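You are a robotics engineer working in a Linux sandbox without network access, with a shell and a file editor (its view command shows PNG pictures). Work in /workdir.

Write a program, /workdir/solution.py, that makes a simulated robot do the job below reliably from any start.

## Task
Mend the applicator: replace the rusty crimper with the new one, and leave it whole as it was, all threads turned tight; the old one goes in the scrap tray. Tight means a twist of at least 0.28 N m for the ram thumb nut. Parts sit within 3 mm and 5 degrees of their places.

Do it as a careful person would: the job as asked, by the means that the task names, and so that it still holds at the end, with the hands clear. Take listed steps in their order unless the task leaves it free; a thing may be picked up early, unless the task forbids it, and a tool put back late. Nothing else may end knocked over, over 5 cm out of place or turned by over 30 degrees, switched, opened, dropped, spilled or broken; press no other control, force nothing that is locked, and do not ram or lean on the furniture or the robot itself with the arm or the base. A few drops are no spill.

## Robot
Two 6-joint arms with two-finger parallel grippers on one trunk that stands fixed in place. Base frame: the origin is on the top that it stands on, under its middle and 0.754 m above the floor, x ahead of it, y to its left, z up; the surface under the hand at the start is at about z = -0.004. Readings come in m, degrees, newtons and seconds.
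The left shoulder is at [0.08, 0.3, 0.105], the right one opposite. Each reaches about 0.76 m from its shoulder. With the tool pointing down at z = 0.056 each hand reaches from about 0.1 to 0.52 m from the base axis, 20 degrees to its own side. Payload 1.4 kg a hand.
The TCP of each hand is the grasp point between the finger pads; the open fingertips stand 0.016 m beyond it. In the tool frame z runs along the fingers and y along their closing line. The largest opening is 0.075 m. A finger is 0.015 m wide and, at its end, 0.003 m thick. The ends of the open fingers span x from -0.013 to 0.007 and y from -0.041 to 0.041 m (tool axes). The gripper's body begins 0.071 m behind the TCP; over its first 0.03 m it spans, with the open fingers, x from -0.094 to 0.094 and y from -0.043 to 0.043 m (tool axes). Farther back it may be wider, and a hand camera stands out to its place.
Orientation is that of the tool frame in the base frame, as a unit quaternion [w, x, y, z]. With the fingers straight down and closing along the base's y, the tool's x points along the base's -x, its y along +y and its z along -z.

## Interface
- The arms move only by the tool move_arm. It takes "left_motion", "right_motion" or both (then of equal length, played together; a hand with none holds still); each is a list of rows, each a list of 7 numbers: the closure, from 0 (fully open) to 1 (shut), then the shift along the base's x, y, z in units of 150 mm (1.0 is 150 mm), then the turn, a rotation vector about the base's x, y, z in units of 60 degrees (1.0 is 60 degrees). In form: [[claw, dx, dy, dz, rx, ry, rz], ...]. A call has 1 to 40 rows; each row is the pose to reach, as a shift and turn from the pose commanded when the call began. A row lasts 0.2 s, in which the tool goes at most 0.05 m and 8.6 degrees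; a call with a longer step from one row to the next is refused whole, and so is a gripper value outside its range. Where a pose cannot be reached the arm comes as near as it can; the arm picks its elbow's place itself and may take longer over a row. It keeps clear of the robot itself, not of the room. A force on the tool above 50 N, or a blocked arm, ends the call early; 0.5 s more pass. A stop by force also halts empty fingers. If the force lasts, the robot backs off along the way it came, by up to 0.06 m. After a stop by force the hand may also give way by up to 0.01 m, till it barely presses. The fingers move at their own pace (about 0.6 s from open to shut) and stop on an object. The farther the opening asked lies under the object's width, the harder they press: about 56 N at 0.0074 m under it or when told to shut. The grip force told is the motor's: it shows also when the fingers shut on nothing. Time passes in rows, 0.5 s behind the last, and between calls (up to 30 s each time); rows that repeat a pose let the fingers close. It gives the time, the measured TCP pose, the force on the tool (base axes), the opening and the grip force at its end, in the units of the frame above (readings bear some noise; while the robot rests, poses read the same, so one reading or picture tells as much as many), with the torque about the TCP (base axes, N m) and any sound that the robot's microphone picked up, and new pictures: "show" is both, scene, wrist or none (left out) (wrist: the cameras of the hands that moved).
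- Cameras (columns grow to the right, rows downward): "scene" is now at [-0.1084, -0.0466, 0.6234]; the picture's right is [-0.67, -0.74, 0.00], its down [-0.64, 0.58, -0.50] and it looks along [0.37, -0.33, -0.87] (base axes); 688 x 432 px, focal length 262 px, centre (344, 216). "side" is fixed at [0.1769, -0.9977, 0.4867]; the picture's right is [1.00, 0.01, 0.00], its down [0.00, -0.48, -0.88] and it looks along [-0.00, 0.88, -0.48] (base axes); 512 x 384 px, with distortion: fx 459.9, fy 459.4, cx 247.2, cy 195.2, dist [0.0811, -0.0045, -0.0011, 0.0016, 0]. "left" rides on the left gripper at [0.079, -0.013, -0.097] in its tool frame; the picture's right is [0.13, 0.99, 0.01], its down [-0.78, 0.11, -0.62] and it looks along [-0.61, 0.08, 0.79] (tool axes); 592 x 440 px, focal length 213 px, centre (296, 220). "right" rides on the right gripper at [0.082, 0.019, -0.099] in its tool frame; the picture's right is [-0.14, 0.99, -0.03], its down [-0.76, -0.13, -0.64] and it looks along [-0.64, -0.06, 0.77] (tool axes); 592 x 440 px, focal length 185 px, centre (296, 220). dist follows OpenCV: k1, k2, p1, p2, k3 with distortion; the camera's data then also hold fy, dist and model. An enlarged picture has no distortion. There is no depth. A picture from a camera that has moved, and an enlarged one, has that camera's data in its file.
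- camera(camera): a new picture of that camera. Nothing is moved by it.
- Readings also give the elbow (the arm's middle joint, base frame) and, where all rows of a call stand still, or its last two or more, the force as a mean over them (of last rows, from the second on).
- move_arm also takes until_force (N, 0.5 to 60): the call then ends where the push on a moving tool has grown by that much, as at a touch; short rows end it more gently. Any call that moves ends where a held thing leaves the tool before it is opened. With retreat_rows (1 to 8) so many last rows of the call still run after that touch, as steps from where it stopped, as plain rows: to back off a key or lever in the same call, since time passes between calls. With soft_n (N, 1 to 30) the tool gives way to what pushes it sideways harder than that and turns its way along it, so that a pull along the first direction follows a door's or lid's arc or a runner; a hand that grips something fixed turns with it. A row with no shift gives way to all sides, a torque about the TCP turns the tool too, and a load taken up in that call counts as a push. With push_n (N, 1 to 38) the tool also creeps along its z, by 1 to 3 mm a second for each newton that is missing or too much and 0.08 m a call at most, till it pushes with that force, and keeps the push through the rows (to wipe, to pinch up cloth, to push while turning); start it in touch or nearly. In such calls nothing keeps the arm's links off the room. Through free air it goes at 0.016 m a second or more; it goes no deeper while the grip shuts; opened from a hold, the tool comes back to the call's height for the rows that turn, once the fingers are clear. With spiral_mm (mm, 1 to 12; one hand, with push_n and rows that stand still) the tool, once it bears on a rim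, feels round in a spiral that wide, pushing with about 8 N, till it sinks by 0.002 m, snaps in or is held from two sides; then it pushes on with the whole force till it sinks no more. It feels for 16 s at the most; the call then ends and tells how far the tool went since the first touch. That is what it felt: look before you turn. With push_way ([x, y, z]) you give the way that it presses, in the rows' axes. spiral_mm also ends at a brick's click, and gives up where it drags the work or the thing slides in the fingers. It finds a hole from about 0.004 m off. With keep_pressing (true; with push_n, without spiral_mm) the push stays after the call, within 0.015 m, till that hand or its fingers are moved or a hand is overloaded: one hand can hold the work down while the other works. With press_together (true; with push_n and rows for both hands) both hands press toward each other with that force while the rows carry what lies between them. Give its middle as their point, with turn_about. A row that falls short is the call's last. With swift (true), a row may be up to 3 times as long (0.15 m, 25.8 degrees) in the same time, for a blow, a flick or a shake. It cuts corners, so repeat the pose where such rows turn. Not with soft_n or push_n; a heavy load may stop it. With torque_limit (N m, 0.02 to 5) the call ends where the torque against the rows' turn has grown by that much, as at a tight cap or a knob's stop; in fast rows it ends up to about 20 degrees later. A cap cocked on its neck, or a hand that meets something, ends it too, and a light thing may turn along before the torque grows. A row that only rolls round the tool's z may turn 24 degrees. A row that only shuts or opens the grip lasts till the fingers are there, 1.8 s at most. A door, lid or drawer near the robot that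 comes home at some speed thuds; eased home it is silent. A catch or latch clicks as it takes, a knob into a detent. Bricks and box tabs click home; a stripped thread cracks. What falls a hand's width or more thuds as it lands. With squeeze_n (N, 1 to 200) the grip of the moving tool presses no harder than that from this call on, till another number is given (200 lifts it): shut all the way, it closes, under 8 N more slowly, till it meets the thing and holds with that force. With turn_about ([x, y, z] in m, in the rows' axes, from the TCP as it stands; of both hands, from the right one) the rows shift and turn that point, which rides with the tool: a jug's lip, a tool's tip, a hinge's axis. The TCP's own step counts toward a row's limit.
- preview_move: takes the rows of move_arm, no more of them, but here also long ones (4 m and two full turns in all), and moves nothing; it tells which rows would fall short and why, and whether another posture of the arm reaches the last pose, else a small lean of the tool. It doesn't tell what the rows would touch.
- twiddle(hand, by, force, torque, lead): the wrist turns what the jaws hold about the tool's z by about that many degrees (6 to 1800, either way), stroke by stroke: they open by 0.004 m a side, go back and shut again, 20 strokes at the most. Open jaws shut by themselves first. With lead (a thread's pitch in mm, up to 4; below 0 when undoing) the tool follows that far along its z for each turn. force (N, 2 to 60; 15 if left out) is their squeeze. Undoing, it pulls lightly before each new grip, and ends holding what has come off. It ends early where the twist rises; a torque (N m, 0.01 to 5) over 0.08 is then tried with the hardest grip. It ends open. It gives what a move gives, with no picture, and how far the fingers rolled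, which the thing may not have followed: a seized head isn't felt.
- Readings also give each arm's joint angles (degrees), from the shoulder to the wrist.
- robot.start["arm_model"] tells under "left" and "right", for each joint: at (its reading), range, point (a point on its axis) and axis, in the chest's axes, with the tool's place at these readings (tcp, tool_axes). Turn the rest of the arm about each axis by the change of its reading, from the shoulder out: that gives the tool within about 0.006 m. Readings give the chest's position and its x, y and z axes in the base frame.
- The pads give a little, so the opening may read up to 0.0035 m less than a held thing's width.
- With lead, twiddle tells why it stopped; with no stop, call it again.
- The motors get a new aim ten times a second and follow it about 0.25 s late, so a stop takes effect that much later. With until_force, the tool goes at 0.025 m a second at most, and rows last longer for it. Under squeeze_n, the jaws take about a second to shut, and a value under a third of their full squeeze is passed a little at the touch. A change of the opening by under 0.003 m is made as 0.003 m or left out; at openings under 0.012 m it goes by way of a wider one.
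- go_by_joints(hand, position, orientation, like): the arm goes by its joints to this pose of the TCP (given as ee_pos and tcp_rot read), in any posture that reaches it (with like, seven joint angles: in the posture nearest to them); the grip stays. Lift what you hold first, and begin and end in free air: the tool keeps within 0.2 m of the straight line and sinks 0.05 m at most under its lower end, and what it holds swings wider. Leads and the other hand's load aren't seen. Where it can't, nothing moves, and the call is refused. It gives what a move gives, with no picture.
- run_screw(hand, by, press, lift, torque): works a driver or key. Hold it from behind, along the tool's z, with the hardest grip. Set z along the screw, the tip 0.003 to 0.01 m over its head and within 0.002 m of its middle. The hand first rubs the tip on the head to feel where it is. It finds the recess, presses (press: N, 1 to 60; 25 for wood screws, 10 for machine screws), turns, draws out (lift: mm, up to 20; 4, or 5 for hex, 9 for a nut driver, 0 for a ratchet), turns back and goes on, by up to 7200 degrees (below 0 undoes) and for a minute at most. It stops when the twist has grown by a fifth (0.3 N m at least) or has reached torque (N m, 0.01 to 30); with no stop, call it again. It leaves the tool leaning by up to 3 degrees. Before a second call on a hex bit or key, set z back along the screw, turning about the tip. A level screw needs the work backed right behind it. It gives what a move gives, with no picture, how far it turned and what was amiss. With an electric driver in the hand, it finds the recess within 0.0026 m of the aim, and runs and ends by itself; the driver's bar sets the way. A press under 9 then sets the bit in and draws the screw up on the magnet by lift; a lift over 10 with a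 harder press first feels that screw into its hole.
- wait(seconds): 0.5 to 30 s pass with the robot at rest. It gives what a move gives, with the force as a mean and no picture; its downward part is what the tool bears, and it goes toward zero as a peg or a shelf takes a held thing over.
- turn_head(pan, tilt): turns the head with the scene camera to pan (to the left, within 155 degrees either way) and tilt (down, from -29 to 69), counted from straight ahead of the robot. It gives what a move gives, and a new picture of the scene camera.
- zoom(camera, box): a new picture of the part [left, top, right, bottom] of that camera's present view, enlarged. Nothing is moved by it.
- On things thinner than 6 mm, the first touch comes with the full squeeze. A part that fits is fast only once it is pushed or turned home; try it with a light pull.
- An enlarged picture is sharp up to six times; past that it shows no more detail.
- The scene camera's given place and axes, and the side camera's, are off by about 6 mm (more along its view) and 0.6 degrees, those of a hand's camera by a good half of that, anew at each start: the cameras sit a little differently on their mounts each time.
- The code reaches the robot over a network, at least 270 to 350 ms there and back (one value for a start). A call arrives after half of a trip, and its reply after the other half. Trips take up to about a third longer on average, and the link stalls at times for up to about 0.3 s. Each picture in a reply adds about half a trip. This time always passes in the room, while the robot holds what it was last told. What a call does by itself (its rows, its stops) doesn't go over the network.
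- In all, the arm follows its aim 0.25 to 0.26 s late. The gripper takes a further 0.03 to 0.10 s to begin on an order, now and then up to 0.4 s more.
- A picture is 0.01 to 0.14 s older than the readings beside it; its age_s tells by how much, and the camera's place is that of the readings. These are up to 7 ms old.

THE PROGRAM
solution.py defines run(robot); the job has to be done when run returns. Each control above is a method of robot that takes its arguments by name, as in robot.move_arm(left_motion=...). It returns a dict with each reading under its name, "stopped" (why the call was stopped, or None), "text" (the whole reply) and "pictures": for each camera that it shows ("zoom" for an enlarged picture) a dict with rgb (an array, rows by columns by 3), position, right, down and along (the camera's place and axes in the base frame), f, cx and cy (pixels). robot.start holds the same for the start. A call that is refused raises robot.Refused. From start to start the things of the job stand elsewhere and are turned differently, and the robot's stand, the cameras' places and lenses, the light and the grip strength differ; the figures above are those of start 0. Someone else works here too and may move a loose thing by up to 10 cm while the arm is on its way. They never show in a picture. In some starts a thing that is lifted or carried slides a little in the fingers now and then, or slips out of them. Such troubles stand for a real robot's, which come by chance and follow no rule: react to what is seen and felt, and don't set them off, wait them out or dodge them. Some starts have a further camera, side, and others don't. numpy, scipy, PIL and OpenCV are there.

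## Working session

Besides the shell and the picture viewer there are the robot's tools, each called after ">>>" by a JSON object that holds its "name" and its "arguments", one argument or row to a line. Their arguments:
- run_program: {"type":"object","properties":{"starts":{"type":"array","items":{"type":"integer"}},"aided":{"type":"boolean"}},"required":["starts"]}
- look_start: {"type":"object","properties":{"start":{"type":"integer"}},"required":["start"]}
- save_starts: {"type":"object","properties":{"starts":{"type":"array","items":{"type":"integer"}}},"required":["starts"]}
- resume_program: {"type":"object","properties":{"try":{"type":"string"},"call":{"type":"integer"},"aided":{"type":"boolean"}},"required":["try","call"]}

Start 0 reads:
clock: 0.0
left_ee_pos: [0.3973, 0.2948, 0.1125]
left_tcp_rot: [-0.008, -0.001, 1.0, -0.004]
left_force: [-0.4, -0.2, -1.0]
left_ft_torque: [-0.03, 0.01, 0.04]
left_finger_gap: 0.0751
left_grip_force: 0.1
left_joint angles: [0.6, 25.3, 0.0, 76.6, 79.0, 89.5, 0.6]
left_elbow: [0.193, 0.2991, 0.344]
right_ee_pos: [0.398, -0.2949, 0.1183]
right_tcp_rot: [-0.014, 0.004, 1.0, 0.004]
right_force: [-0.1, 0.2, -0.4]
right_ft_torque: [-0.01, 0.01, 0.01]
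right_finger_gap: 0.0751
right_grip_force: 0.1
right_joint angles: [0.5, 26.3, 0.0, 73.9, 81.3, 89.5, 0.9]
right_elbow: [0.1971, -0.299, 0.342]
chest position: [-0.0002, 0.0003, 0.1051]
chest axes: [[1.0, 0.0, 0.0], [0.0, 1.0, 0.0], [0.0, 0.0, 1.0]]
head pan, tilt: [-42.1, 60.1]
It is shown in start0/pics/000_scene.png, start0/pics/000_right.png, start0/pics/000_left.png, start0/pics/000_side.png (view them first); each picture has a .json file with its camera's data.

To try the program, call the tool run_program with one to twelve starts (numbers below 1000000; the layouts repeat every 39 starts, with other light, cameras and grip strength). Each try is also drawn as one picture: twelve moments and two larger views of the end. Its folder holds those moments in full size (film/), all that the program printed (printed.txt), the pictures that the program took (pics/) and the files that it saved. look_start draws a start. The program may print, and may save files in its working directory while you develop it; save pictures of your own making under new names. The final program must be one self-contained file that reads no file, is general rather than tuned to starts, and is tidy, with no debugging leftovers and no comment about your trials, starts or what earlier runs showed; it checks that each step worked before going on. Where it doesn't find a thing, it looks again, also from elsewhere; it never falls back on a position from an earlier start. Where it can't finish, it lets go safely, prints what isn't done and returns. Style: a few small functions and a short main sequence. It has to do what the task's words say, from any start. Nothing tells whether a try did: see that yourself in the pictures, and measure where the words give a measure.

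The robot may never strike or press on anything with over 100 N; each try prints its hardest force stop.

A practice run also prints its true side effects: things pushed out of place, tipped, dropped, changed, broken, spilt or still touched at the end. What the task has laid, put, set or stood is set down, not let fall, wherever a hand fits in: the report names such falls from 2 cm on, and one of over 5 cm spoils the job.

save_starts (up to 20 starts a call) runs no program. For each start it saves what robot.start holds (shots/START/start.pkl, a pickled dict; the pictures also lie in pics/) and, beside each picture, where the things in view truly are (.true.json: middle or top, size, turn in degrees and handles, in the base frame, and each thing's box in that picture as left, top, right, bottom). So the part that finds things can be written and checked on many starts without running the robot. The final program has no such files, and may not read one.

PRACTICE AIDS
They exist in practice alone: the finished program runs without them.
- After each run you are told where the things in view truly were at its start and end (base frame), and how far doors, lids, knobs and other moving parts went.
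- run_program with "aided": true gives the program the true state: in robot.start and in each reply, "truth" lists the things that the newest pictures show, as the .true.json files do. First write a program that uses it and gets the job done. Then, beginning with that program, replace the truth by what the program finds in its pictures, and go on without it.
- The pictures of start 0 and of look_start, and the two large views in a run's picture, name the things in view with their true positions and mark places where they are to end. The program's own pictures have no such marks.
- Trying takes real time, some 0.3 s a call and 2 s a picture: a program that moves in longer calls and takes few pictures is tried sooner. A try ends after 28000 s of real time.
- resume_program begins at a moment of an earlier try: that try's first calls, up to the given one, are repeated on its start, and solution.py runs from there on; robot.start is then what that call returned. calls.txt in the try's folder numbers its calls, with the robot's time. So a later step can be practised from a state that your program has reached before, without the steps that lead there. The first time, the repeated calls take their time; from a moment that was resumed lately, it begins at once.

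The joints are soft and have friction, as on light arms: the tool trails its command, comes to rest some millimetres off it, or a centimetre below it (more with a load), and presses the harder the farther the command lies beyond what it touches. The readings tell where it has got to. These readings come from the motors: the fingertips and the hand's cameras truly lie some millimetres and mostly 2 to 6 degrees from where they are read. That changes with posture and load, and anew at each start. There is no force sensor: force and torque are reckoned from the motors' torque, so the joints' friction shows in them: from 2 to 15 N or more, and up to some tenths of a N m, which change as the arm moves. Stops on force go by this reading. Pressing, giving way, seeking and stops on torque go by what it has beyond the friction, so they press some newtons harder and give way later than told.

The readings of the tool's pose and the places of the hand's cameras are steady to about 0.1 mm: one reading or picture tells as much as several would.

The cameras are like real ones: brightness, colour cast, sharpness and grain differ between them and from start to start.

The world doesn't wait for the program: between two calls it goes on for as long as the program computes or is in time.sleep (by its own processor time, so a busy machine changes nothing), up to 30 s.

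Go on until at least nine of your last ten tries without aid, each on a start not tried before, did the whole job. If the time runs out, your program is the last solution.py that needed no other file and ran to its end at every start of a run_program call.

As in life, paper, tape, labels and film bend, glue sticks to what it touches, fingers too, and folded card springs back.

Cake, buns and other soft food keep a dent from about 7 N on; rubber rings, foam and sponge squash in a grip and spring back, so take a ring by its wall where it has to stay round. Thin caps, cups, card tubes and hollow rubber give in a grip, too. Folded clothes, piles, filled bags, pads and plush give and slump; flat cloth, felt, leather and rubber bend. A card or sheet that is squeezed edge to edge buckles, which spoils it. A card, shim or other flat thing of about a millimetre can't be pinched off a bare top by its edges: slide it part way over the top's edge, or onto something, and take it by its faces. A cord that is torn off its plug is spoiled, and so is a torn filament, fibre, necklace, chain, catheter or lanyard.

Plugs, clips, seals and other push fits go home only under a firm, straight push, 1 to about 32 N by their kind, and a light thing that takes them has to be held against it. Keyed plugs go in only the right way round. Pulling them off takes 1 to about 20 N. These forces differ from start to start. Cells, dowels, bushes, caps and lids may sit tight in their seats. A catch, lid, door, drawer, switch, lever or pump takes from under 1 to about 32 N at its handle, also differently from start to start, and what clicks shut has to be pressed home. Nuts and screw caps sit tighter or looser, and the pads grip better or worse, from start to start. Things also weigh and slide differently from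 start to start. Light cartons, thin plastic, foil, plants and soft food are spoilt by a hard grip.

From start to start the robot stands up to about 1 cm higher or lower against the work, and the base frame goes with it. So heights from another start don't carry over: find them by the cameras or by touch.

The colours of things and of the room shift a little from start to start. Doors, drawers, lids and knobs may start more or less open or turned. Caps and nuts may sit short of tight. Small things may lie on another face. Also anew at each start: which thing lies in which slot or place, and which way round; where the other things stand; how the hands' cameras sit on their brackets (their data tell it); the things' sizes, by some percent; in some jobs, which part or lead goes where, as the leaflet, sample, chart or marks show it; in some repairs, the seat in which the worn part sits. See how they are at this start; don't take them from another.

```bash
cd /workdir; ls -laR . | head -50; for f in start0/pics/*.json; do echo $f; cat $f; echo; done; nproc; free -g; python3 -V
```

```text
.:
total 16
drwxr-xr-x  4 agent agent 4096 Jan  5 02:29 .
drwxr-xr-x 22 root  root  4096 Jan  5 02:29 ..
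drwxr-xr-x  2 agent agent 4096 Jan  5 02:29 pics
drwxr-xr-x  3 agent agent 4096 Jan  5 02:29 start0

./pics:
total 8
drwxr-xr-x 2 agent agent 4096 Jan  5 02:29 .
drwxr-xr-x 4 agent agent 4096 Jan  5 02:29 ..

./start0:
total 12
drwxr-xr-x 3 agent agent 4096 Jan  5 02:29 .
drwxr-xr-x 4 agent agent 4096 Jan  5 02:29 ..
drwxr-xr-x 2 agent agent 4096 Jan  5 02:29 pics

./start0/pics:
total 1412
drwxr-xr-x 2 agent agent   4096 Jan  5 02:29 .
drwxr-xr-x 3 agent agent   4096 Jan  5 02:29 ..
-rw-r--r-- 1 agent agent    199 Jan  1  1970 000_left.json
-rw-r--r-- 1 agent agent 299283 Jan  1  1970 000_left.png
-rw-r--r-- 1 agent agent    200 Jan  1  1970 000_right.json
-rw-r--r-- 1 agent agent 336194 Jan  1  1970 000_right.png
-rw-r--r-- 1 agent agent    199 Jan  1  1970 000_scene.json
-rw-r--r-- 1 agent agent 494439 Jan  1  1970 000_scene.png
-rw-r--r-- 1 agent agent    273 Jan  1  1970 000_side.json
-rw-r--r-- 1 agent agent 281906 Jan  1  1970 000_side.png
start0/pics/000_left.json
{"position": [0.3177, 0.2825, 0.2112], "right": [-0.1316, 0.9912, -0.0127], "down": [0.7895, 0.1126, 0.6033], "along": [0.5994, 0.0694, -0.7975], "f": 213.4, "cx": 296.0, "cy": 220.0, "age_s": 0.123}
start0/pics/000_right.json
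{"position": [0.3197, -0.2753, 0.2199], "right": [0.1448, 0.9888, 0.0368], "down": [0.7762, -0.1366, 0.6156], "along": [0.6137, -0.0606, -0.7872], "f": 184.8, "cx": 296.0, "cy": 220.0, "age_s": 0.098}
start0/pics/000_scene.json
{"position": [-0.1084, -0.0466, 0.6234], "right": [-0.67, -0.7424, 0.0], "down": [-0.6433, 0.5806, -0.4991], "along": [0.3705, -0.3344, -0.8666], "f": 262.5, "cx": 344.0, "cy": 216.0, "age_s": 0.103}
start0/pics/000_side.json
{"position": [0.1769, -0.9977, 0.4867], "right": [1.0, 0.0052, 0.0], "down": [0.0025, -0.477, -0.8789], "along": [-0.0046, 0.8789, -0.4771], "f": 459.9, "cx": 247.2, "cy": 195.2, "fy": 459.4, "dist": [0.0811, -0.0045, -0.0011, 0.0016, 0], "model": "radial", "age_s": 0.113}
2
               total        used        free      shared  buff/cache   available
Mem:               3           0           3           0           0           3
Swap:              0           0           0
Python 3.13.15
```

View /workdir/start0/pics/000_scene.png

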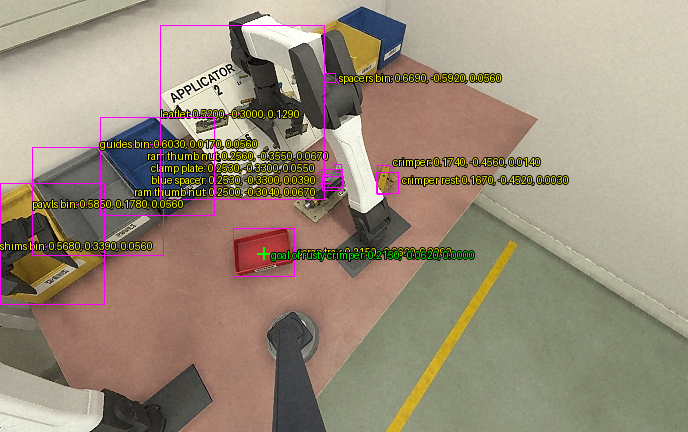

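View /workdir/start0/pics/000_right.png

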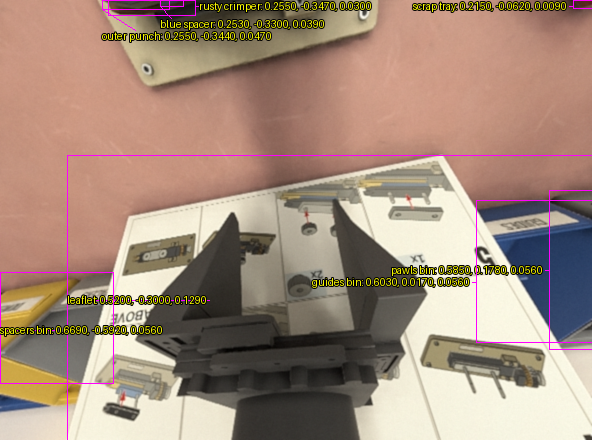

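View /workdir/start0/pics/000_left.png

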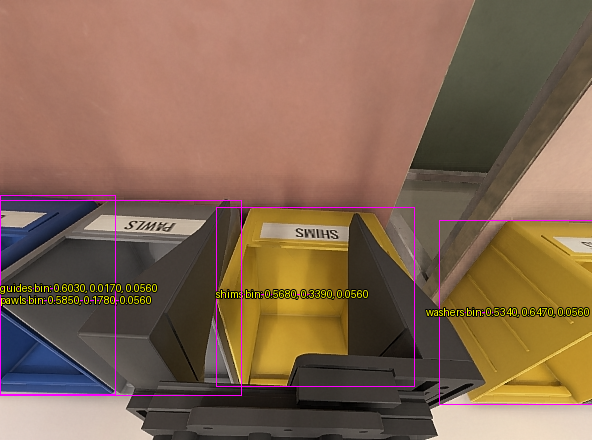

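View /workdir/start0/pics/000_side.png

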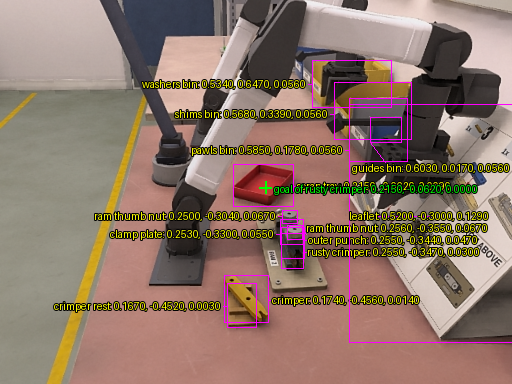

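>>> {"name": "save_starts", "arguments": {
  "starts": [0,1,2,3,4,5,6,7,8,9,10,11,12,13,14,15,16,17,18,19]
}}

```text
shots/0: start.pkl, pics/000_scene.true.json, pics/000_right.true.json, pics/000_left.true.json, pics/000_side.true.json
shots/1: start.pkl, pics/000_scene.true.json, pics/000_right.true.json, pics/000_left.true.json, pics/000_side.true.json
shots/2: start.pkl, pics/000_scene.true.json, pics/000_right.true.json, pics/000_left.true.json, pics/000_side.true.json
shots/3: start.pkl, pics/000_scene.true.json, pics/000_right.true.json, pics/000_left.true.json, pics/000_side.true.json
shots/4: start.pkl, pics/000_scene.true.json, pics/000_right.true.json, pics/000_left.true.json, pics/000_side.true.json
shots/5: start.pkl, pics/000_scene.true.json, pics/000_right.true.json, pics/000_left.true.json, pics/000_side.true.json
shots/6: start.pkl, pics/000_scene.true.json, pics/000_right.true.json, pics/000_left.true.json, pics/000_side.true.json
shots/7: start.pkl, pics/000_scene.true.json, pics/000_right.true.json, pics/000_left.true.json, pics/000_side.true.json
shots/8: start.pkl, pics/000_scene.true.json, pics/000_right.true.json, pics/000_left.true.json, pics/000_side.true.json
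shots/9: start.pkl, pics/000_scene.true.json, pics/000_right.true.json, pics/000_left.true.json, pics/000_side.true.json
shots/10: start.pkl, pics/000_scene.true.json, pics/000_right.true.json, pics/000_left.true.json, pics/000_side.true.json
shots/11: start.pkl, pics/000_scene.true.json, pics/000_right.true.json, pics/000_left.true.json, pics/000_side.true.json
shots/12: start.pkl, pics/000_scene.true.json, pics/000_right.true.json, pics/000_left.true.json, pics/000_side.true.json
shots/13: start.pkl, pics/000_scene.true.json, pics/000_right.true.json, pics/000_left.true.json, pics/000_side.true.json
shots/14: start.pkl, pics/000_scene.true.json, pics/000_right.true.json, pics/000_left.true.json, pics/000_side.true.json
shots/15: start.pkl, pics/000_scene.true.json, pics/000_right.true.json, pics/000_left.true.json, pics/000_side.true.json
shots/16: start.pkl, pics/000_scene.true.json, pics/000_right.true.json, pics/000_left.true.json, pics/000_side.true.json
shots/17: start.pkl, pics/000_scene.true.json, pics/000_right.true.json, pics/000_left.true.json, pics/000_side.true.json
shots/18: start.pkl, pics/000_scene.true.json, pics/000_right.true.json, pics/000_left.true.json, pics/000_side.true.json
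shots/19: start.pkl, pics/000_scene.true.json, pics/000_right.true.json, pics/000_left.true.json, pics/000_side.true.json
```

```bash
cd /workdir; ls -R shots | head -40
```

```text
shots:
0
1
10
11
12
13
14
15
16
17
18
19
2
3
4
5
6
7
8
9

shots/0:
pics
start.pkl

shots/0/pics:
000_left.json
000_left.png
000_left.true.json
000_right.json
000_right.png
000_right.true.json
000_scene.json
000_scene.png
000_scene.true.json
000_side.json
000_side.png
000_side.true.json
```

```bash
cd /workdir; cat shots/0/pics/000_side.true.json; echo; python3 -c "
import pickle
d=pickle.load(open('shots/0/start.pkl','rb'))
for k,v in d.items():
    if k=='pictures':
        for c,p in v.items(): print(c,{a:(b if a!='rgb' else b.shape) for a,b in p.items()})
    else: print(k,':',v)
"; pip list 2>/dev/null
```

```text
{"time_s": 0.0, "things": [{"name": "crimper", "centre": [0.174, -0.456, 0.014], "size": [0.104, 0.02, 0.008], "yaw": -58.0, "tilt": 0, "foot_top_z": [0.009, 0.018], "box": [224, 275, 268, 322]}, {"name": "blue spacer", "centre": [0.253, -0.33, 0.039], "size": [0.069, 0.022, 0.008], "yaw": -84.0, "tilt": 0, "foot_top_z": [0.035, 0.043]}, {"name": "outer punch", "centre": [0.255, -0.344, 0.047], "size": [0.098, 0.024, 0.008], "yaw": -84.0, "tilt": 0, "foot_top_z": [0.043, 0.051], "box": [281, 227, 304, 258]}, {"name": "clamp plate", "centre": [0.253, -0.33, 0.055], "size": [0.069, 0.027, 0.008], "yaw": -84.0, "tilt": 0, "foot_top_z": [0.051, 0.059], "box": [280, 219, 303, 244]}, {"name": "ram thumb nut", "centre": [0.25, -0.304, 0.067], "size": [0.025, 0.025, 0.015], "yaw": -84.0, "tilt": 0, "foot_top_z": [0.059, 0.074], "box": [282, 210, 297, 223]}, {"name": "ram thumb nut", "centre": [0.256, -0.355, 0.067], "size": [0.025, 0.025, 0.015], "yaw": 54.0, "tilt": 0, "foot_top_z":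 [0.059, 0.075], "box": [287, 225, 302, 239]}, {"name": "rusty crimper", "centre": [0.255, -0.347, 0.03], "size": [0.104, 0.02, 0.008], "yaw": -84.0, "tilt": 0, "foot_top_z": [0.026, 0.035], "box": [281, 233, 303, 268]}, {"name": "scrap tray", "top": [0.215, -0.062, 0.0], "size": [0.13, 0.083], "yaw": -116.0}, {"name": "leaflet", "centre": [0.52, -0.3, 0.129], "size": [0.421, 0.193, 0.266], "yaw": -84.0, "tilt": 0, "foot_top_z": [-0.004, 0.262], "box": [349, 104, 515, 342]}, {"name": "shims bin", "centre": [0.568, 0.339, 0.056], "size": [0.155, 0.232, 0.12], "yaw": -84.0, "tilt": 0, "foot_top_z": [-0.004, 0.116], "handles": [[0.455, 0.326, 0.058]], "box": [334, 82, 411, 139]}, {"name": "pawls bin", "centre": [0.585, 0.178, 0.056], "size": [0.155, 0.232, 0.12], "yaw": -84.0, "tilt": 0, "foot_top_z": [-0.004, 0.116], "handles": [[0.473, 0.167, 0.058]], "box": [349, 98, 407, 161]}, {"name": "crimper rest", "centre": [0.167, -0.452, 0.003], "size": [0.094, 0.041, 0.014], "yaw": -87.0, "tilt": 0, "foot_top_z": [-0.004, 0.009], "box": [227, 283, 256, 327]}, {"name": "scrap tray", "centre": [0.215, -0.062, 0.009], "size": [0.14, 0.094, 0.027], "yaw": -116.0, "tilt": 0, "foot_top_z": [-0.004, 0.023], "box": [233, 164, 293, 206]}, {"name": "guides bin", "centre": [0.603, 0.017, 0.056], "size": [0.155, 0.232, 0.12], "yaw": -84.0, "tilt": 0, "foot_top_z": [-0.004, 0.116], "handles": [[0.49, 0.005, 0.058]], "box": [370, 117, 401, 142]}, {"name": "washers bin", "centre": [0.534, 0.647, 0.056], "size": [0.155, 0.232, 0.12], "yaw": -83.0, "tilt": 0, "foot_top_z": [-0.004, 0.116], "handles": [[0.422, 0.633, 0.058]], "box": [312, 60, 391, 107]}, {"name": "spacers bin", "centre": [0.669, -0.592, 0.056], "size": [0.155, 0.232, 0.12], "yaw": -84.0, "tilt": 0, "foot_top_z": [-0.004, 0.116],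 "handles": [[0.557, -0.603, 0.058]]}]}
stopped : None
text : clock: 0.0
left_ee_pos: [0.3973, 0.2948, 0.1125]
left_tcp_rot: [-0.008, -0.001, 1.0, -0.004]
left_force: [-0.4, -0.2, -1.0]
left_ft_torque: [-0.03, 0.01, 0.04]
left_finger_gap: 0.0751
left_grip_force: 0.1
left_joint angles: [0.6, 25.3, 0.0, 76.6, 79.0, 89.5, 0.6]
left_elbow: [0.193, 0.2991, 0.344]
right_ee_pos: [0.398, -0.2949, 0.1183]
right_tcp_rot: [-0.014, 0.004, 1.0, 0.004]
right_force: [-0.1, 0.2, -0.4]
right_ft_torque: [-0.01, 0.01, 0.01]
right_finger_gap: 0.0751
right_grip_force: 0.1
right_joint angles: [0.5, 26.3, 0.0, 73.9, 81.3, 89.5, 0.9]
right_elbow: [0.1971, -0.299, 0.342]
chest position: [-0.0002, 0.0003, 0.1051]
chest axes: [[1.0, 0.0, 0.0], [0.0, 1.0, 0.0], [0.0, 0.0, 1.0]]
head pan, tilt: [-42.1, 60.1]
clock : 0.0
left_ee_pos : [0.3973, 0.2948, 0.1125]
left_tcp_rot : [-0.008, -0.001, 1.0, -0.004]
left_force : [-0.4, -0.2, -1.0]
left_ft_torque : [-0.03, 0.01, 0.04]
left_finger_gap : 0.0751
left_grip_force : 0.1
left_joint angles : [0.6, 25.3, 0.0, 76.6, 79.0, 89.5, 0.6]
left_elbow : [0.193, 0.2991, 0.344]
right_ee_pos : [0.398, -0.2949, 0.1183]
right_tcp_rot : [-0.014, 0.004, 1.0, 0.004]
right_force : [-0.1, 0.2, -0.4]
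right_ft_torque : [-0.01, 0.01, 0.01]
right_finger_gap : 0.0751
right_grip_force : 0.1
right_joint angles : [0.5, 26.3, 0.0, 73.9, 81.3, 89.5, 0.9]
right_elbow : [0.1971, -0.299, 0.342]
chest position : [-0.0002, 0.0003, 0.1051]
chest axes : [[1.0, 0.0, 0.0], [0.0, 1.0, 0.0], [0.0, 0.0, 1.0]]
head pan, tilt : [-42.1, 60.1]
scene {'position': array([-0.1084, -0.0466,  0.6234]), 'right': array([-0.67  , -0.7424,  0.    ]), 'down': array([-0.6433,  0.5806, -0.4991]), 'along': array([ 0.3705, -0.3344, -0.8666]), 'f': 262.5, 'cx': 344.0, 'cy': 216.0, 'age_s': 0.103, 'rgb': (432, 688, 3)}
right {'position': array([ 0.3197, -0.2753,  0.2199]), 'right': array([0.1448, 0.9888, 0.0368]), 'down': array([ 0.7762, -0.1366,  0.6156]), 'along': array([ 0.6137, -0.0606, -0.7872]), 'f': 184.8, 'cx': 296.0, 'cy': 220.0, 'age_s': 0.098, 'rgb': (440, 592, 3)}
left {'position': array([0.3177, 0.2825, 0.2112]), 'right': array([-0.1316,  0.9912, -0.0127]), 'down': array([0.7895, 0.1126, 0.6033]), 'along': array([ 0.5994,  0.0694, -0.7975]), 'f': 213.4, 'cx': 296.0, 'cy': 220.0, 'age_s': 0.123, 'rgb': (440, 592, 3)}
side {'position': array([ 0.1769, -0.9977,  0.4867]), 'right': array([1.    , 0.0052, 0.    ]), 'down': array([ 0.0025, -0.477 , -0.8789]), 'along': array([-0.0046,  0.8789, -0.4771]), 'f': 459.9, 'cx': 247.2, 'cy': 195.2, 'fy': 459.4, 'dist': array([ 0.0811, -0.0045, -0.0011,  0.0016,  0.    ]), 'model': 'radial', 'age_s': 0.113, 'rgb': (384, 512, 3)}
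arm_model : {'left': {'at': [0.55, 25.3, 0.01, 76.58, 79.01, 89.47, 0.64], 'range': [[-148.0, 173.0], [-88.0, 118.0], [0.0, 0.0], [2.0, 175.0], [-88.0, 88.0], [2.0, 178.0], [-118.0, 118.0]], 'point': [[0.06, 0.3, -0.0409], [0.08, 0.2998, 0.0], [0.08, 0.2998, 0.0], [0.1928, 0.2987, 0.2387], [0.4449, 0.2962, 0.247], [0.4832, 0.2959, 0.1724], [0.4432, 0.296, 0.1377]], 'axis': [[0.0, 0.0, -1.0], [0.0097, 1.0, 0.0], [0.0, 0.0, 0.0], [0.0097, 1.0, 0.0], [0.0097, 1.0, 0.0], [0.9998, -0.0097, -0.0154], [0.0155, 0.0091, 0.9998]], 'slides': [False, False, False, False, False, False, False], 'tcp': [0.3972, 0.2947, 0.0074], 'tool_axes': [[-0.9999, -0.0016, 0.0155], [-0.0017, 1.0, -0.0091], [-0.0155, -0.0091, -0.9998]]}, 'right': {'at': [0.5, 26.31, 0.0, 73.94, 81.34, 89.52, 0.85], 'range': [[-148.0, 173.0], [-88.0, 118.0], [0.0, 0.0], [2.0, 175.0], [-88.0, 88.0], [2.0, 178.0], [-118.0, 118.0]], 'point': [[0.06, -0.3, -0.0409], [0.08, -0.2998, 0.0], [0.08, -0.2998, 0.0], [0.197, -0.2988, 0.2367], [0.4488, -0.2966, 0.2522], [0.4862, -0.2963, 0.1771], [0.4457, -0.2963, 0.1429]], 'axis': [[0.0, 0.0, 1.0], [-0.0088, 1.0, 0.0], [0.0, 0.0, 0.0], [-0.0088, 1.0, 0.0], [-0.0088, 1.0, 0.0], [-0.9996, -0.0088, 0.0278], [-0.0278, 0.0082, -0.9996]], 'slides': [False, False, False, False, False, False, False], 'tcp': [0.3981, -0.295, 0.0132], 'tool_axes': [[-0.9996, 0.0061, 0.0279], [0.0063, 0.9999, 0.008], [-0.0278, 0.0082, -0.9996]]}}
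```

>>> {"name": "save_starts", "arguments": {
  "starts": [20,21,22,23,24,25,26,27,28,29,30,31,32,33,34,35,36,37,38]
}}

```text
shots/20: start.pkl, pics/000_scene.true.json, pics/000_right.true.json, pics/000_left.true.json, pics/000_side.true.json
shots/21: start.pkl, pics/000_scene.true.json, pics/000_right.true.json, pics/000_left.true.json, pics/000_side.true.json
shots/22: start.pkl, pics/000_scene.true.json, pics/000_right.true.json, pics/000_left.true.json, pics/000_side.true.json
shots/23: start.pkl, pics/000_scene.true.json, pics/000_right.true.json, pics/000_left.true.json, pics/000_side.true.json
shots/24: start.pkl, pics/000_scene.true.json, pics/000_right.true.json, pics/000_left.true.json, pics/000_side.true.json
shots/25: start.pkl, pics/000_scene.true.json, pics/000_right.true.json, pics/000_left.true.json, pics/000_side.true.json
shots/26: start.pkl, pics/000_scene.true.json, pics/000_right.true.json, pics/000_left.true.json, pics/000_side.true.json
shots/27: start.pkl, pics/000_scene.true.json, pics/000_right.true.json, pics/000_left.true.json, pics/000_side.true.json
shots/28: start.pkl, pics/000_scene.true.json, pics/000_right.true.json, pics/000_left.true.json, pics/000_side.true.json
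shots/29: start.pkl, pics/000_scene.true.json, pics/000_right.true.json, pics/000_left.true.json, pics/000_side.true.json
shots/30: start.pkl, pics/000_scene.true.json, pics/000_right.true.json, pics/000_left.true.json, pics/000_side.true.json
shots/31: start.pkl, pics/000_scene.true.json, pics/000_right.true.json, pics/000_left.true.json, pics/000_side.true.json
shots/32: start.pkl, pics/000_scene.true.json, pics/000_right.true.json, pics/000_left.true.json, pics/000_side.true.json
shots/33: start.pkl, pics/000_scene.true.json, pics/000_right.true.json, pics/000_left.true.json, pics/000_side.true.json
shots/34: start.pkl, pics/000_scene.true.json, pics/000_right.true.json, pics/000_left.true.json, pics/000_side.true.json
shots/35: start.pkl, pics/000_scene.true.json, pics/000_right.true.json, pics/000_left.true.json, pics/000_side.true.json
shots/36: start.pkl, pics/000_scene.true.json, pics/000_right.true.json, pics/000_left.true.json, pics/000_side.true.json
shots/37: start.pkl, pics/000_scene.true.json, pics/000_right.true.json, pics/000_left.true.json, pics/000_side.true.json
shots/38: start.pkl, pics/000_scene.true.json, pics/000_right.true.json, pics/000_left.true.json, pics/000_side.true.json
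```

```bash
cd /workdir; mkdir -p dev; cat > dev/truths.py <<'E'
import json,glob,pickle
def truth(s):
    out=[];seen=set()
    for f in sorted(glob.glob(f'/workdir/shots/{s}/pics/*.true.json')):
        for t in json.load(open(f))['things']:
            k=(t['name'],tuple(t.get('centre',t.get('top'))))
            if k not in seen: seen.add(k); out.append(t)
    return out
if __name__=='__main__':
  for s in range(39):
    d=pickle.load(open(f'/workdir/shots/{s}/start.pkl','rb'))
    print('==',s,d['head pan, tilt'],d['left_ee_pos'],d['right_ee_pos'],[(c,p['f']) for c,p in d['pictures'].items()])
    for t in sorted(truth(s),key=lambda t:t['name']):
        if 'bin' in t['name'] or 'top' in t: continue
        print('   ',t['name'],t['centre'],t['size'],t['yaw'],t['tilt'],t['foot_top_z'])
E
python3 dev/truths.py | head -150
```

```text
== 0 [-42.1, 60.1] [0.3973, 0.2948, 0.1125] [0.398, -0.2949, 0.1183] [('scene', 262.5), ('right', 184.8), ('left', 213.4), ('side', 459.9)]
    blue spacer [0.253, -0.33, 0.039] [0.069, 0.022, 0.008] -84.0 0 [0.035, 0.043]
    clamp plate [0.253, -0.33, 0.055] [0.069, 0.027, 0.008] -84.0 0 [0.051, 0.059]
    crimper [0.174, -0.456, 0.014] [0.104, 0.02, 0.008] -58.0 0 [0.009, 0.018]
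    crimper rest [0.167, -0.452, 0.003] [0.094, 0.041, 0.014] -87.0 0 [-0.004, 0.009]
    leaflet [0.52, -0.3, 0.129] [0.421, 0.193, 0.266] -84.0 0 [-0.004, 0.262]
    outer punch [0.255, -0.344, 0.047] [0.098, 0.024, 0.008] -84.0 0 [0.043, 0.051]
    ram thumb nut [0.25, -0.304, 0.067] [0.025, 0.025, 0.015] -84.0 0 [0.059, 0.074]
    ram thumb nut [0.256, -0.355, 0.067] [0.025, 0.025, 0.015] 54.0 0 [0.059, 0.075]
    rusty crimper [0.255, -0.347, 0.03] [0.104, 0.02, 0.008] -84.0 0 [0.026, 0.035]
    scrap tray [0.215, -0.062, 0.009] [0.14, 0.094, 0.027] -116.0 0 [-0.004, 0.023]
== 1 [25.6, 62.8] [0.3959, 0.2946, 0.1129] [0.3955, -0.2953, 0.1191] [('scene', 330.5), ('right', 179.5), ('left', 175.5), ('side', 465.7)]
    blue spacer [0.253, 0.201, 0.039] [0.07, 0.023, 0.008] -96.0 0 [0.035, 0.043]
    clamp plate [0.253, 0.201, 0.055] [0.07, 0.027, 0.008] -96.0 0 [0.051, 0.059]
    crimper [0.331, -0.053, 0.012] [0.105, 0.021, 0.008] 66.0 0 [0.008, 0.016]
    crimper rest [0.33, -0.061, 0.002] [0.087, 0.038, 0.012] -120.0 0 [-0.004, 0.008]
    leaflet [0.54, 0.169, 0.125] [0.41, 0.188, 0.259] -98.0 0 [-0.004, 0.255]
    outer punch [0.252, 0.187, 0.047] [0.099, 0.025, 0.008] -96.0 0 [0.043, 0.051]
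    ram thumb nut [0.255, 0.227, 0.068] [0.026, 0.026, 0.015] -73.0 0 [0.06, 0.076]
    ram thumb nut [0.25, 0.175, 0.067] [0.026, 0.026, 0.015] -96.0 0 [0.059, 0.075]
    rusty crimper [0.251, 0.184, 0.031] [0.105, 0.021, 0.008] -96.0 0 [0.026, 0.035]
    scrap tray [0.266, 0.465, 0.011] [0.139, 0.095, 0.03] -135.0 0 [-0.004, 0.026]
== 2 [24.2, 67.9] [0.3971, 0.2943, 0.1105] [0.3969, -0.2952, 0.1188] [('scene', 270.3), ('right', 202.5), ('left', 177.1), ('side', 523.4)]
    blue spacer [0.242, 0.331, 0.036] [0.069, 0.022, 0.008] -92.0 0 [0.032, 0.04]
    clamp plate [0.242, 0.331, 0.052] [0.069, 0.026, 0.008] -92.0 0 [0.048, 0.056]
    crimper [0.302, 0.143, 0.01] [0.104, 0.02, 0.008] 82.0 0 [0.006, 0.014]
    crimper rest [0.315, 0.13, -0.001] [0.096, 0.042, 0.013] -108.0 0 [-0.007, 0.006]
    leaflet [0.521, 0.331, 0.121] [0.403, 0.185, 0.255] -92.0 0 [-0.007, 0.248]
    outer punch [0.242, 0.317, 0.044] [0.098, 0.024, 0.008] -92.0 0 [0.04, 0.048]
    ram thumb nut [0.243, 0.356, 0.064] [0.025, 0.025, 0.015] 61.0 0 [0.056, 0.072]
    ram thumb nut [0.242, 0.305, 0.065] [0.025, 0.025, 0.015] 104.0 0 [0.058, 0.073]
    rusty crimper [0.242, 0.314, 0.028] [0.104, 0.02, 0.008] -92.0 0 [0.024, 0.032]
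    scrap tray [0.119, 0.499, 0.007] [0.152, 0.09, 0.028] -51.0 0 [-0.007, 0.022]
== 3 [-21.6, 62.5] [0.3959, 0.2944, 0.1127] [0.3969, -0.295, 0.1187] [('scene', 325.3), ('right', 210.4), ('left', 179.7), ('side', 508.0)]
    blue spacer [0.292, -0.285, 0.042] [0.07, 0.022, 0.008] -86.0 0 [0.038, 0.046]
    clamp plate [0.292, -0.285, 0.058] [0.07, 0.027, 0.008] -86.0 0 [0.054, 0.062]
    crimper [0.344, -0.505, 0.017] [0.104, 0.02, 0.008] -63.0 0 [0.013, 0.021]
    crimper rest [0.342, -0.501, 0.006] [0.092, 0.04, 0.014] -63.0 0 [-0.001, 0.013]
    leaflet [0.537, -0.275, 0.128] [0.409, 0.187, 0.258] -88.0 0 [-0.001, 0.257]
    outer punch [0.293, -0.299, 0.05] [0.098, 0.025, 0.008] -86.0 0 [0.046, 0.054]
    ram thumb nut [0.29, -0.259, 0.072] [0.026, 0.026, 0.015] -145.0 0 [0.064, 0.079]
    ram thumb nut [0.293, -0.31, 0.07] [0.026, 0.026, 0.015] -86.0 0 [0.062, 0.078]
    rusty crimper [0.293, -0.302, 0.034] [0.104, 0.02, 0.008] -86.0 0 [0.03, 0.038]
    scrap tray [0.183, -0.058, 0.012] [0.143, 0.087, 0.026] -61.0 0 [-0.001, 0.025]
== 4 [45.9, 48.8] [0.3976, 0.2952, 0.1127] [0.3968, -0.2951, 0.1188] [('scene', 259.2), ('right', 213.2), ('left', 194.6), ('side', 452.9)]
    blue spacer [0.264, 0.347, 0.042] [0.073, 0.024, 0.009] -91.0 0 [0.038, 0.046]
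    clamp plate [0.264, 0.347, 0.059] [0.073, 0.028, 0.009] -91.0 0 [0.055, 0.063]
    crimper [0.211, 0.119, 0.013] [0.109, 0.021, 0.009] 73.0 0 [0.009, 0.018]
    crimper rest [0.201, 0.135, 0.003] [0.093, 0.04, 0.012] -89.0 0 [-0.003, 0.009]
    leaflet [0.533, 0.344, 0.139] [0.45, 0.206, 0.284] -91.0 0 [-0.003, 0.281]
    outer punch [0.264, 0.332, 0.051] [0.103, 0.026, 0.009] -91.0 0 [0.046, 0.055]
    ram thumb nut [0.265, 0.373, 0.071] [0.027, 0.027, 0.016] -91.0 0 [0.063, 0.079]
    ram thumb nut [0.264, 0.32, 0.072] [0.027, 0.027, 0.016] 29.0 0 [0.064, 0.08]
    rusty crimper [0.264, 0.328, 0.034] [0.109, 0.021, 0.009] -91.0 0 [0.029, 0.038]
    scrap tray [0.185, 0.623, 0.01] [0.153, 0.084, 0.027] -84.0 0 [-0.003, 0.024]
== 5 [17.9, 59.3] [0.3988, 0.2957, 0.1115] [0.3974, -0.2955, 0.1184] [('scene', 339.6), ('right', 203.3), ('left', 174.6), ('side', 518.2)]
    blue spacer [0.286, 0.156, 0.038] [0.063, 0.02, 0.007] -96.0 0 [0.034, 0.041]
    clamp plate [0.286, 0.156, 0.053] [0.063, 0.024, 0.007] -96.0 0 [0.049, 0.056]
    crimper [0.149, 0.058, 0.015] [0.095, 0.019, 0.007] -111.0 0 [0.012, 0.019]
    crimper rest [0.15, 0.061, 0.005] [0.095, 0.042, 0.013] -111.0 0 [-0.001, 0.012]
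    leaflet [0.566, 0.124, 0.132] [0.422, 0.194, 0.267] -97.0 0 [-0.001, 0.265]
    outer punch [0.284, 0.143, 0.045] [0.089, 0.022, 0.007] -96.0 0 [0.041, 0.049]
    ram thumb nut [0.288, 0.179, 0.063] [0.023, 0.023, 0.014] -96.0 0 [0.056, 0.07]
    ram thumb nut [0.283, 0.132, 0.063] [0.023, 0.023, 0.014] -96.0 0 [0.056, 0.07]
    rusty crimper [0.284, 0.14, 0.03] [0.095, 0.019, 0.007] -96.0 0 [0.027, 0.034]
    scrap tray [0.335, 0.423, 0.012] [0.139, 0.085, 0.027] -60.0 0 [-0.001, 0.026]
== 6 [-27.5, 55.3] [0.3927, 0.2947, 0.1133] [0.3979, -0.2948, 0.1186] [('scene', 353.4), ('right', 197.4), ('left', 215.2), ('side', 523.4)]
    blue spacer [0.271, -0.322, 0.043] [0.07, 0.023, 0.008] -88.0 0 [0.039, 0.047]
    clamp plate [0.271, -0.322, 0.059] [0.07, 0.027, 0.008] -88.0 0 [0.055, 0.063]
    crimper [0.28, -0.534, 0.017] [0.105, 0.021, 0.008] -97.0 0 [0.013, 0.021]
    crimper rest [0.281, -0.53, 0.006] [0.096, 0.042, 0.014] -97.0 0 [-0.001, 0.013]
    leaflet [0.54, -0.31, 0.139] [0.442, 0.203, 0.279] -88.0 0 [-0.001, 0.279]
    outer punch [0.272, -0.336, 0.051] [0.099, 0.025, 0.008] -88.0 0 [0.047, 0.055]
    ram thumb nut [0.27, -0.296, 0.073] [0.026, 0.026, 0.015] -69.0 0 [0.065, 0.081]
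    ram thumb nut [0.273, -0.348, 0.072] [0.026, 0.026, 0.015] 106.0 0 [0.065, 0.08]
    rusty crimper [0.272, -0.34, 0.034] [0.105, 0.021, 0.008] -88.0 0 [0.03, 0.039]
    scrap tray [0.216, -0.086, 0.014] [0.145, 0.088, 0.028] -134.0 0 [-0.001, 0.028]
== 7 [-54.1, 55.2] [0.3967, 0.295, 0.1216] [0.3941, -0.2952, 0.123] [('scene', 268.9), ('right', 213.1), ('left', 217.9), ('side', 508.0)]
    blue spacer [0.269, -0.334, 0.035] [0.063, 0.02, 0.007] -85.0 0 [0.031, 0.038]
    clamp plate [0.269, -0.334, 0.05] [0.063, 0.024, 0.007] -85.0 0 [0.046, 0.053]
    crimper [0.173, -0.549, 0.012] [0.095, 0.019, 0.007] 76.0 0 [0.008, 0.015]
    crimper rest [0.16, -0.545, 0.002] [0.087, 0.038, 0.012] -98.0 0 [-0.004, 0.008]
    leaflet [0.536, -0.31, 0.132] [0.432, 0.198, 0.273] -85.0 0 [-0.004, 0.268]
    outer punch [0.27, -0.347, 0.042] [0.089, 0.022, 0.007] -85.0 0 [0.038, 0.046]
    ram thumb nut [0.267, -0.311, 0.061] [0.023, 0.023, 0.014] -80.0 0 [0.054, 0.068]
    ram thumb nut [0.271, -0.358, 0.061] [0.023, 0.023, 0.014] -60.0 0 [0.054, 0.068]
    rusty crimper [0.27, -0.35, 0.027] [0.095, 0.019, 0.007] -85.0 0 [0.024, 0.031]
    scrap tray [0.18, -0.051, 0.01] [0.158, 0.087, 0.029] -100.0 0 [-0.004, 0.025]
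== 8 [45.3, 55.9] [0.3961, 0.2941, 0.1126] [0.3968, -0.2945, 0.1187] [('scene', 287.6), ('right', 208.6), ('left', 176.6), ('side', 419.1)]
    blue spacer [0.306, 0.231, 0.035] [0.07, 0.022, 0.008] -97.0 0 [0.031, 0.039]
    clamp plate [0.306, 0.231, 0.051] [0.07, 0.027, 0.008] -97.0 0 [0.047, 0.055]
    crimper [0.227, 0.108, 0.009] [0.104, 0.02, 0.008] -103.0 0 [0.004, 0.013]
    crimper rest [0.213, 0.136, -0.002] [0.09, 0.039, 0.013] -85.0 0 [-0.008, 0.005]
    leaflet [0.558, 0.201, 0.124] [0.418, 0.192, 0.264] -94.0 0 [-0.008, 0.256]
    outer punch [0.304, 0.217, 0.043] [0.098, 0.025, 0.008] -97.0 0 [0.039, 0.047]
    ram thumb nut [0.309, 0.256, 0.065] [0.026, 0.026, 0.015] -171.0 0 [0.057, 0.072]
    ram thumb nut [0.303, 0.206, 0.063] [0.026, 0.026, 0.015] -97.0 0 [0.055, 0.071]
    rusty crimper [0.304, 0.214, 0.027] [0.104, 0.02, 0.008] -97.0 0 [0.023, 0.031]
    scrap tray [0.268, 0.519, 0.007] [0.15, 0.084, 0.03] -96.0 0 [-0.008, 0.022]
== 9 [50.7, 61.6] [0.3969, 0.2943, 0.1124] [0.3967, -0.2951, 0.1186] [('scene', 340.8), ('right', 196.6), ('left', 215.3), ('side', 513.1)]
    blue spacer [0.235, 0.342, 0.033] [0.066, 0.021, 0.008] -89.0 0 [0.029, 0.037]
    clamp plate [0.235, 0.342, 0.049] [0.066, 0.025, 0.008] -89.0 0 [0.045, 0.053]
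    crimper [0.144, 0.194, 0.009] [0.1, 0.02, 0.008] 91.0 0 [0.005, 0.013]
    crimper rest [0.149, 0.19, -0.001] [0.087, 0.038, 0.013] -89.0 0 [-0.008, 0.005]
    leaflet [0.504, 0.348, 0.132] [0.441, 0.202, 0.279] -89.0 0 [-0.008, 0.271]
    outer punch [0.235, 0.328, 0.041] [0.094, 0.023, 0.008] -89.0 0 [0.037, 0.045]
    ram thumb nut [0.235, 0.366, 0.06] [0.024, 0.024, 0.015] 6.0 0 [0.053, 0.068]
    ram thumb nut [0.236, 0.317, 0.06] [0.024, 0.024, 0.015] 51.0 0 [0.053, 0.068]
    rusty crimper [0.235, 0.325, 0.026] [0.1, 0.02, 0.008] -89.0 0 [0.022, 0.03]
    scrap tray [0.163, 0.658, 0.008] [0.162, 0.091, 0.03] -142.0 0 [-0.008, 0.023]
== 10 [49.1, 51.8] [0.3968, 0.2946, 0.1128] [0.396, -0.2944, 0.1191] [('scene', 289.5), ('right', 186.8), ('left', 211.7), ('side', 513.1)]
    blue spacer [0.267, 0.295, 0.04] [0.068, 0.022, 0.008] -91.0 0 [0.036, 0.044]
    clamp plate [0.267, 0.295, 0.056] [0.068, 0.026, 0.008] -91.0 0 [0.052, 0.06]
    crimper [0.363, 0.136, 0.016] [0.101, 0.02, 0.008] -54.0 0 [0.012, 0.02]
    crimper rest [0.361, 0.139, 0.005] [0.088, 0.038, 0.014] -54.0 0 [-0.002, 0.012]
    leaflet [0.536, 0.29, 0.137] [0.439, 0.201, 0.277] -91.0 0 [-0.002, 0.275]
    outer punch [0.267, 0.281, 0.048] [0.095, 0.024, 0.008] -91.0 0 [0.044, 0.052]
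    ram thumb nut [0.268, 0.32, 0.068] [0.025, 0.025, 0.015] 147.0 0 [0.06, 0.075]
    ram thumb nut [0.267, 0.27, 0.068] [0.025, 0.025, 0.015] 141.0 0 [0.061, 0.076]
    rusty crimper [0.267, 0.278, 0.032] [0.101, 0.02, 0.008] -91.0 0 [0.028, 0.036]
    scrap tray [0.21, 0.503, 0.011] [0.139, 0.093, 0.026] -75.0 0 [-0.002, 0.024]
== 11 [44.3, 51.2] [0.1612, 0.5377, 0.1331] [0.3942, -0.2952, 0.1215] [('scene', 345.2), ('right', 217.9), ('left', 174.3), ('side', 513.1)]
    blue spacer [0.209, 0.364, 0.037] [0.065, 0.021, 0.008] -86.0 0 [0.034, 0.041]
    clamp plate [0.209, 0.364, 0.053] [0.065, 0.025, 0.008] -86.0 0 [0.049, 0.057]
    crimper [0.326, 0.158, 0.014] [0.098, 0.019, 0.008] 84.0 0 [0.01, 0.018]
    crimper rest [0.313, 0.158, 0.004] [0.091, 0.04, 0.013] -75.0 0 [-0.003, 0.01]
    leaflet [0.477, 0.382, 0.129] [0.417, 0.191, 0.263] -86.0 0 [-0.003, 0.26]
    outer punch [0.21, 0.35, 0.045] [0.092, 0.023, 0.008] -86.0 0 [0.041, 0.049]
    ram thumb nut [0.207, 0.388, 0.064] [0.024, 0.024, 0.014] 84.0 0 [0.057, 0.071]
    ram thumb nut [0.211, 0.34, 0.065] [0.024, 0.024, 0.014] 34.0 0 [0.058, 0.072]
    rusty crimper [0.21, 0.347, 0.03] [0.098, 0.019, 0.008] -86.0 0 [0.026, 0.034]
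    scrap tray [0.234, 0.634, 0.01] [0.157, 0.089, 0.026] -74.0 0 [-0.003, 0.023]
== 12 [-16.1, 57.9] [0.3966, 0.2948, 0.1135] [0.3976, -0.2953, 0.1188] [('scene', 323.8), ('right', 185.5), ('left', 184.6), ('side', 519.1)]
    blue spacer [0.306, -0.293, 0.038] [0.072, 0.023, 0.008] -84.0 0 [0.034, 0.042]
    clamp plate [0.306, -0.293, 0.055] [0.072, 0.027, 0.008] -84.0 0 [0.051, 0.059]
    crimper [0.282, -0.513, 0.011] [0.108, 0.021, 0.008] 109.0 0 [0.007, 0.015]
    crimper rest [0.277, -0.515, 0.0] [0.097, 0.042, 0.013] -71.0 0 [-0.006, 0.007]
    leaflet [0.545, -0.269, 0.125] [0.416, 0.191, 0.263] -79.0 0 [-0.006, 0.257]
    outer punch [0.307, -0.308, 0.046] [0.101, 0.025, 0.008] -84.0 0 [0.042, 0.051]
    ram thumb nut [0.303, -0.267, 0.068] [0.026, 0.026, 0.016] -141.0 0 [0.06, 0.076]
    ram thumb nut [0.308, -0.319, 0.069] [0.026, 0.026, 0.016] 101.0 0 [0.061, 0.076]
    rusty crimper [0.308, -0.311, 0.03] [0.108, 0.021, 0.008] -84.0 0 [0.025, 0.034]
    scrap tray [0.147, -0.031, 0.007] [0.156, 0.087, 0.027] -87.0 0 [-0.006, 0.02]
== 13 [24.0, 50.5] [0.3969, 0.2948, 0.1132] [0.396, -0.2951, 0.1197] [('scene', 312.2), ('right', 197.4), ('left', 180.8), ('side', 528.6)]
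    blue spacer [0.263, 0.305, 0.036] [0.069, 0.022, 0.008] -89.0 0 [0.032, 0.04]
    clamp plate [0.263, 0.305, 0.053] [0.069, 0.026, 0.008] -89.0 0 [0.048, 0.057]
    crimper [0.25, 0.126, 0.011] [0.103, 0.02, 0.008] -74.0 0 [0.007, 0.015]
    crimper rest [0.247, 0.155, 0.0] [0.089, 0.039, 0.013] -65.0 0 [-0.006, 0.007]
    leaflet [0.531, 0.309, 0.131] [0.434, 0.199, 0.274] -89.0 0 [-0.006, 0.268]
    outer punch [0.263, 0.291, 0.044] [0.097, 0.024, 0.008] -89.0 0 [0.04, 0.049]Traceback (most recent call last):
  File "/workdir/dev/truths.py", line 15, in <module>
    print('   ',t['name'],t['centre'],t['size'],t['yaw'],t['tilt'],t['foot_top_z'])
    ~~~~~^^^^^^^^^^^^^^^^^^^^^^^^^^^^^^^^^^^^^^^^^^^^^^^^^^^^^^^^^^^^^^^^^^^^^^^^^^
BrokenPipeError: [Errno 32] Broken pipe
```

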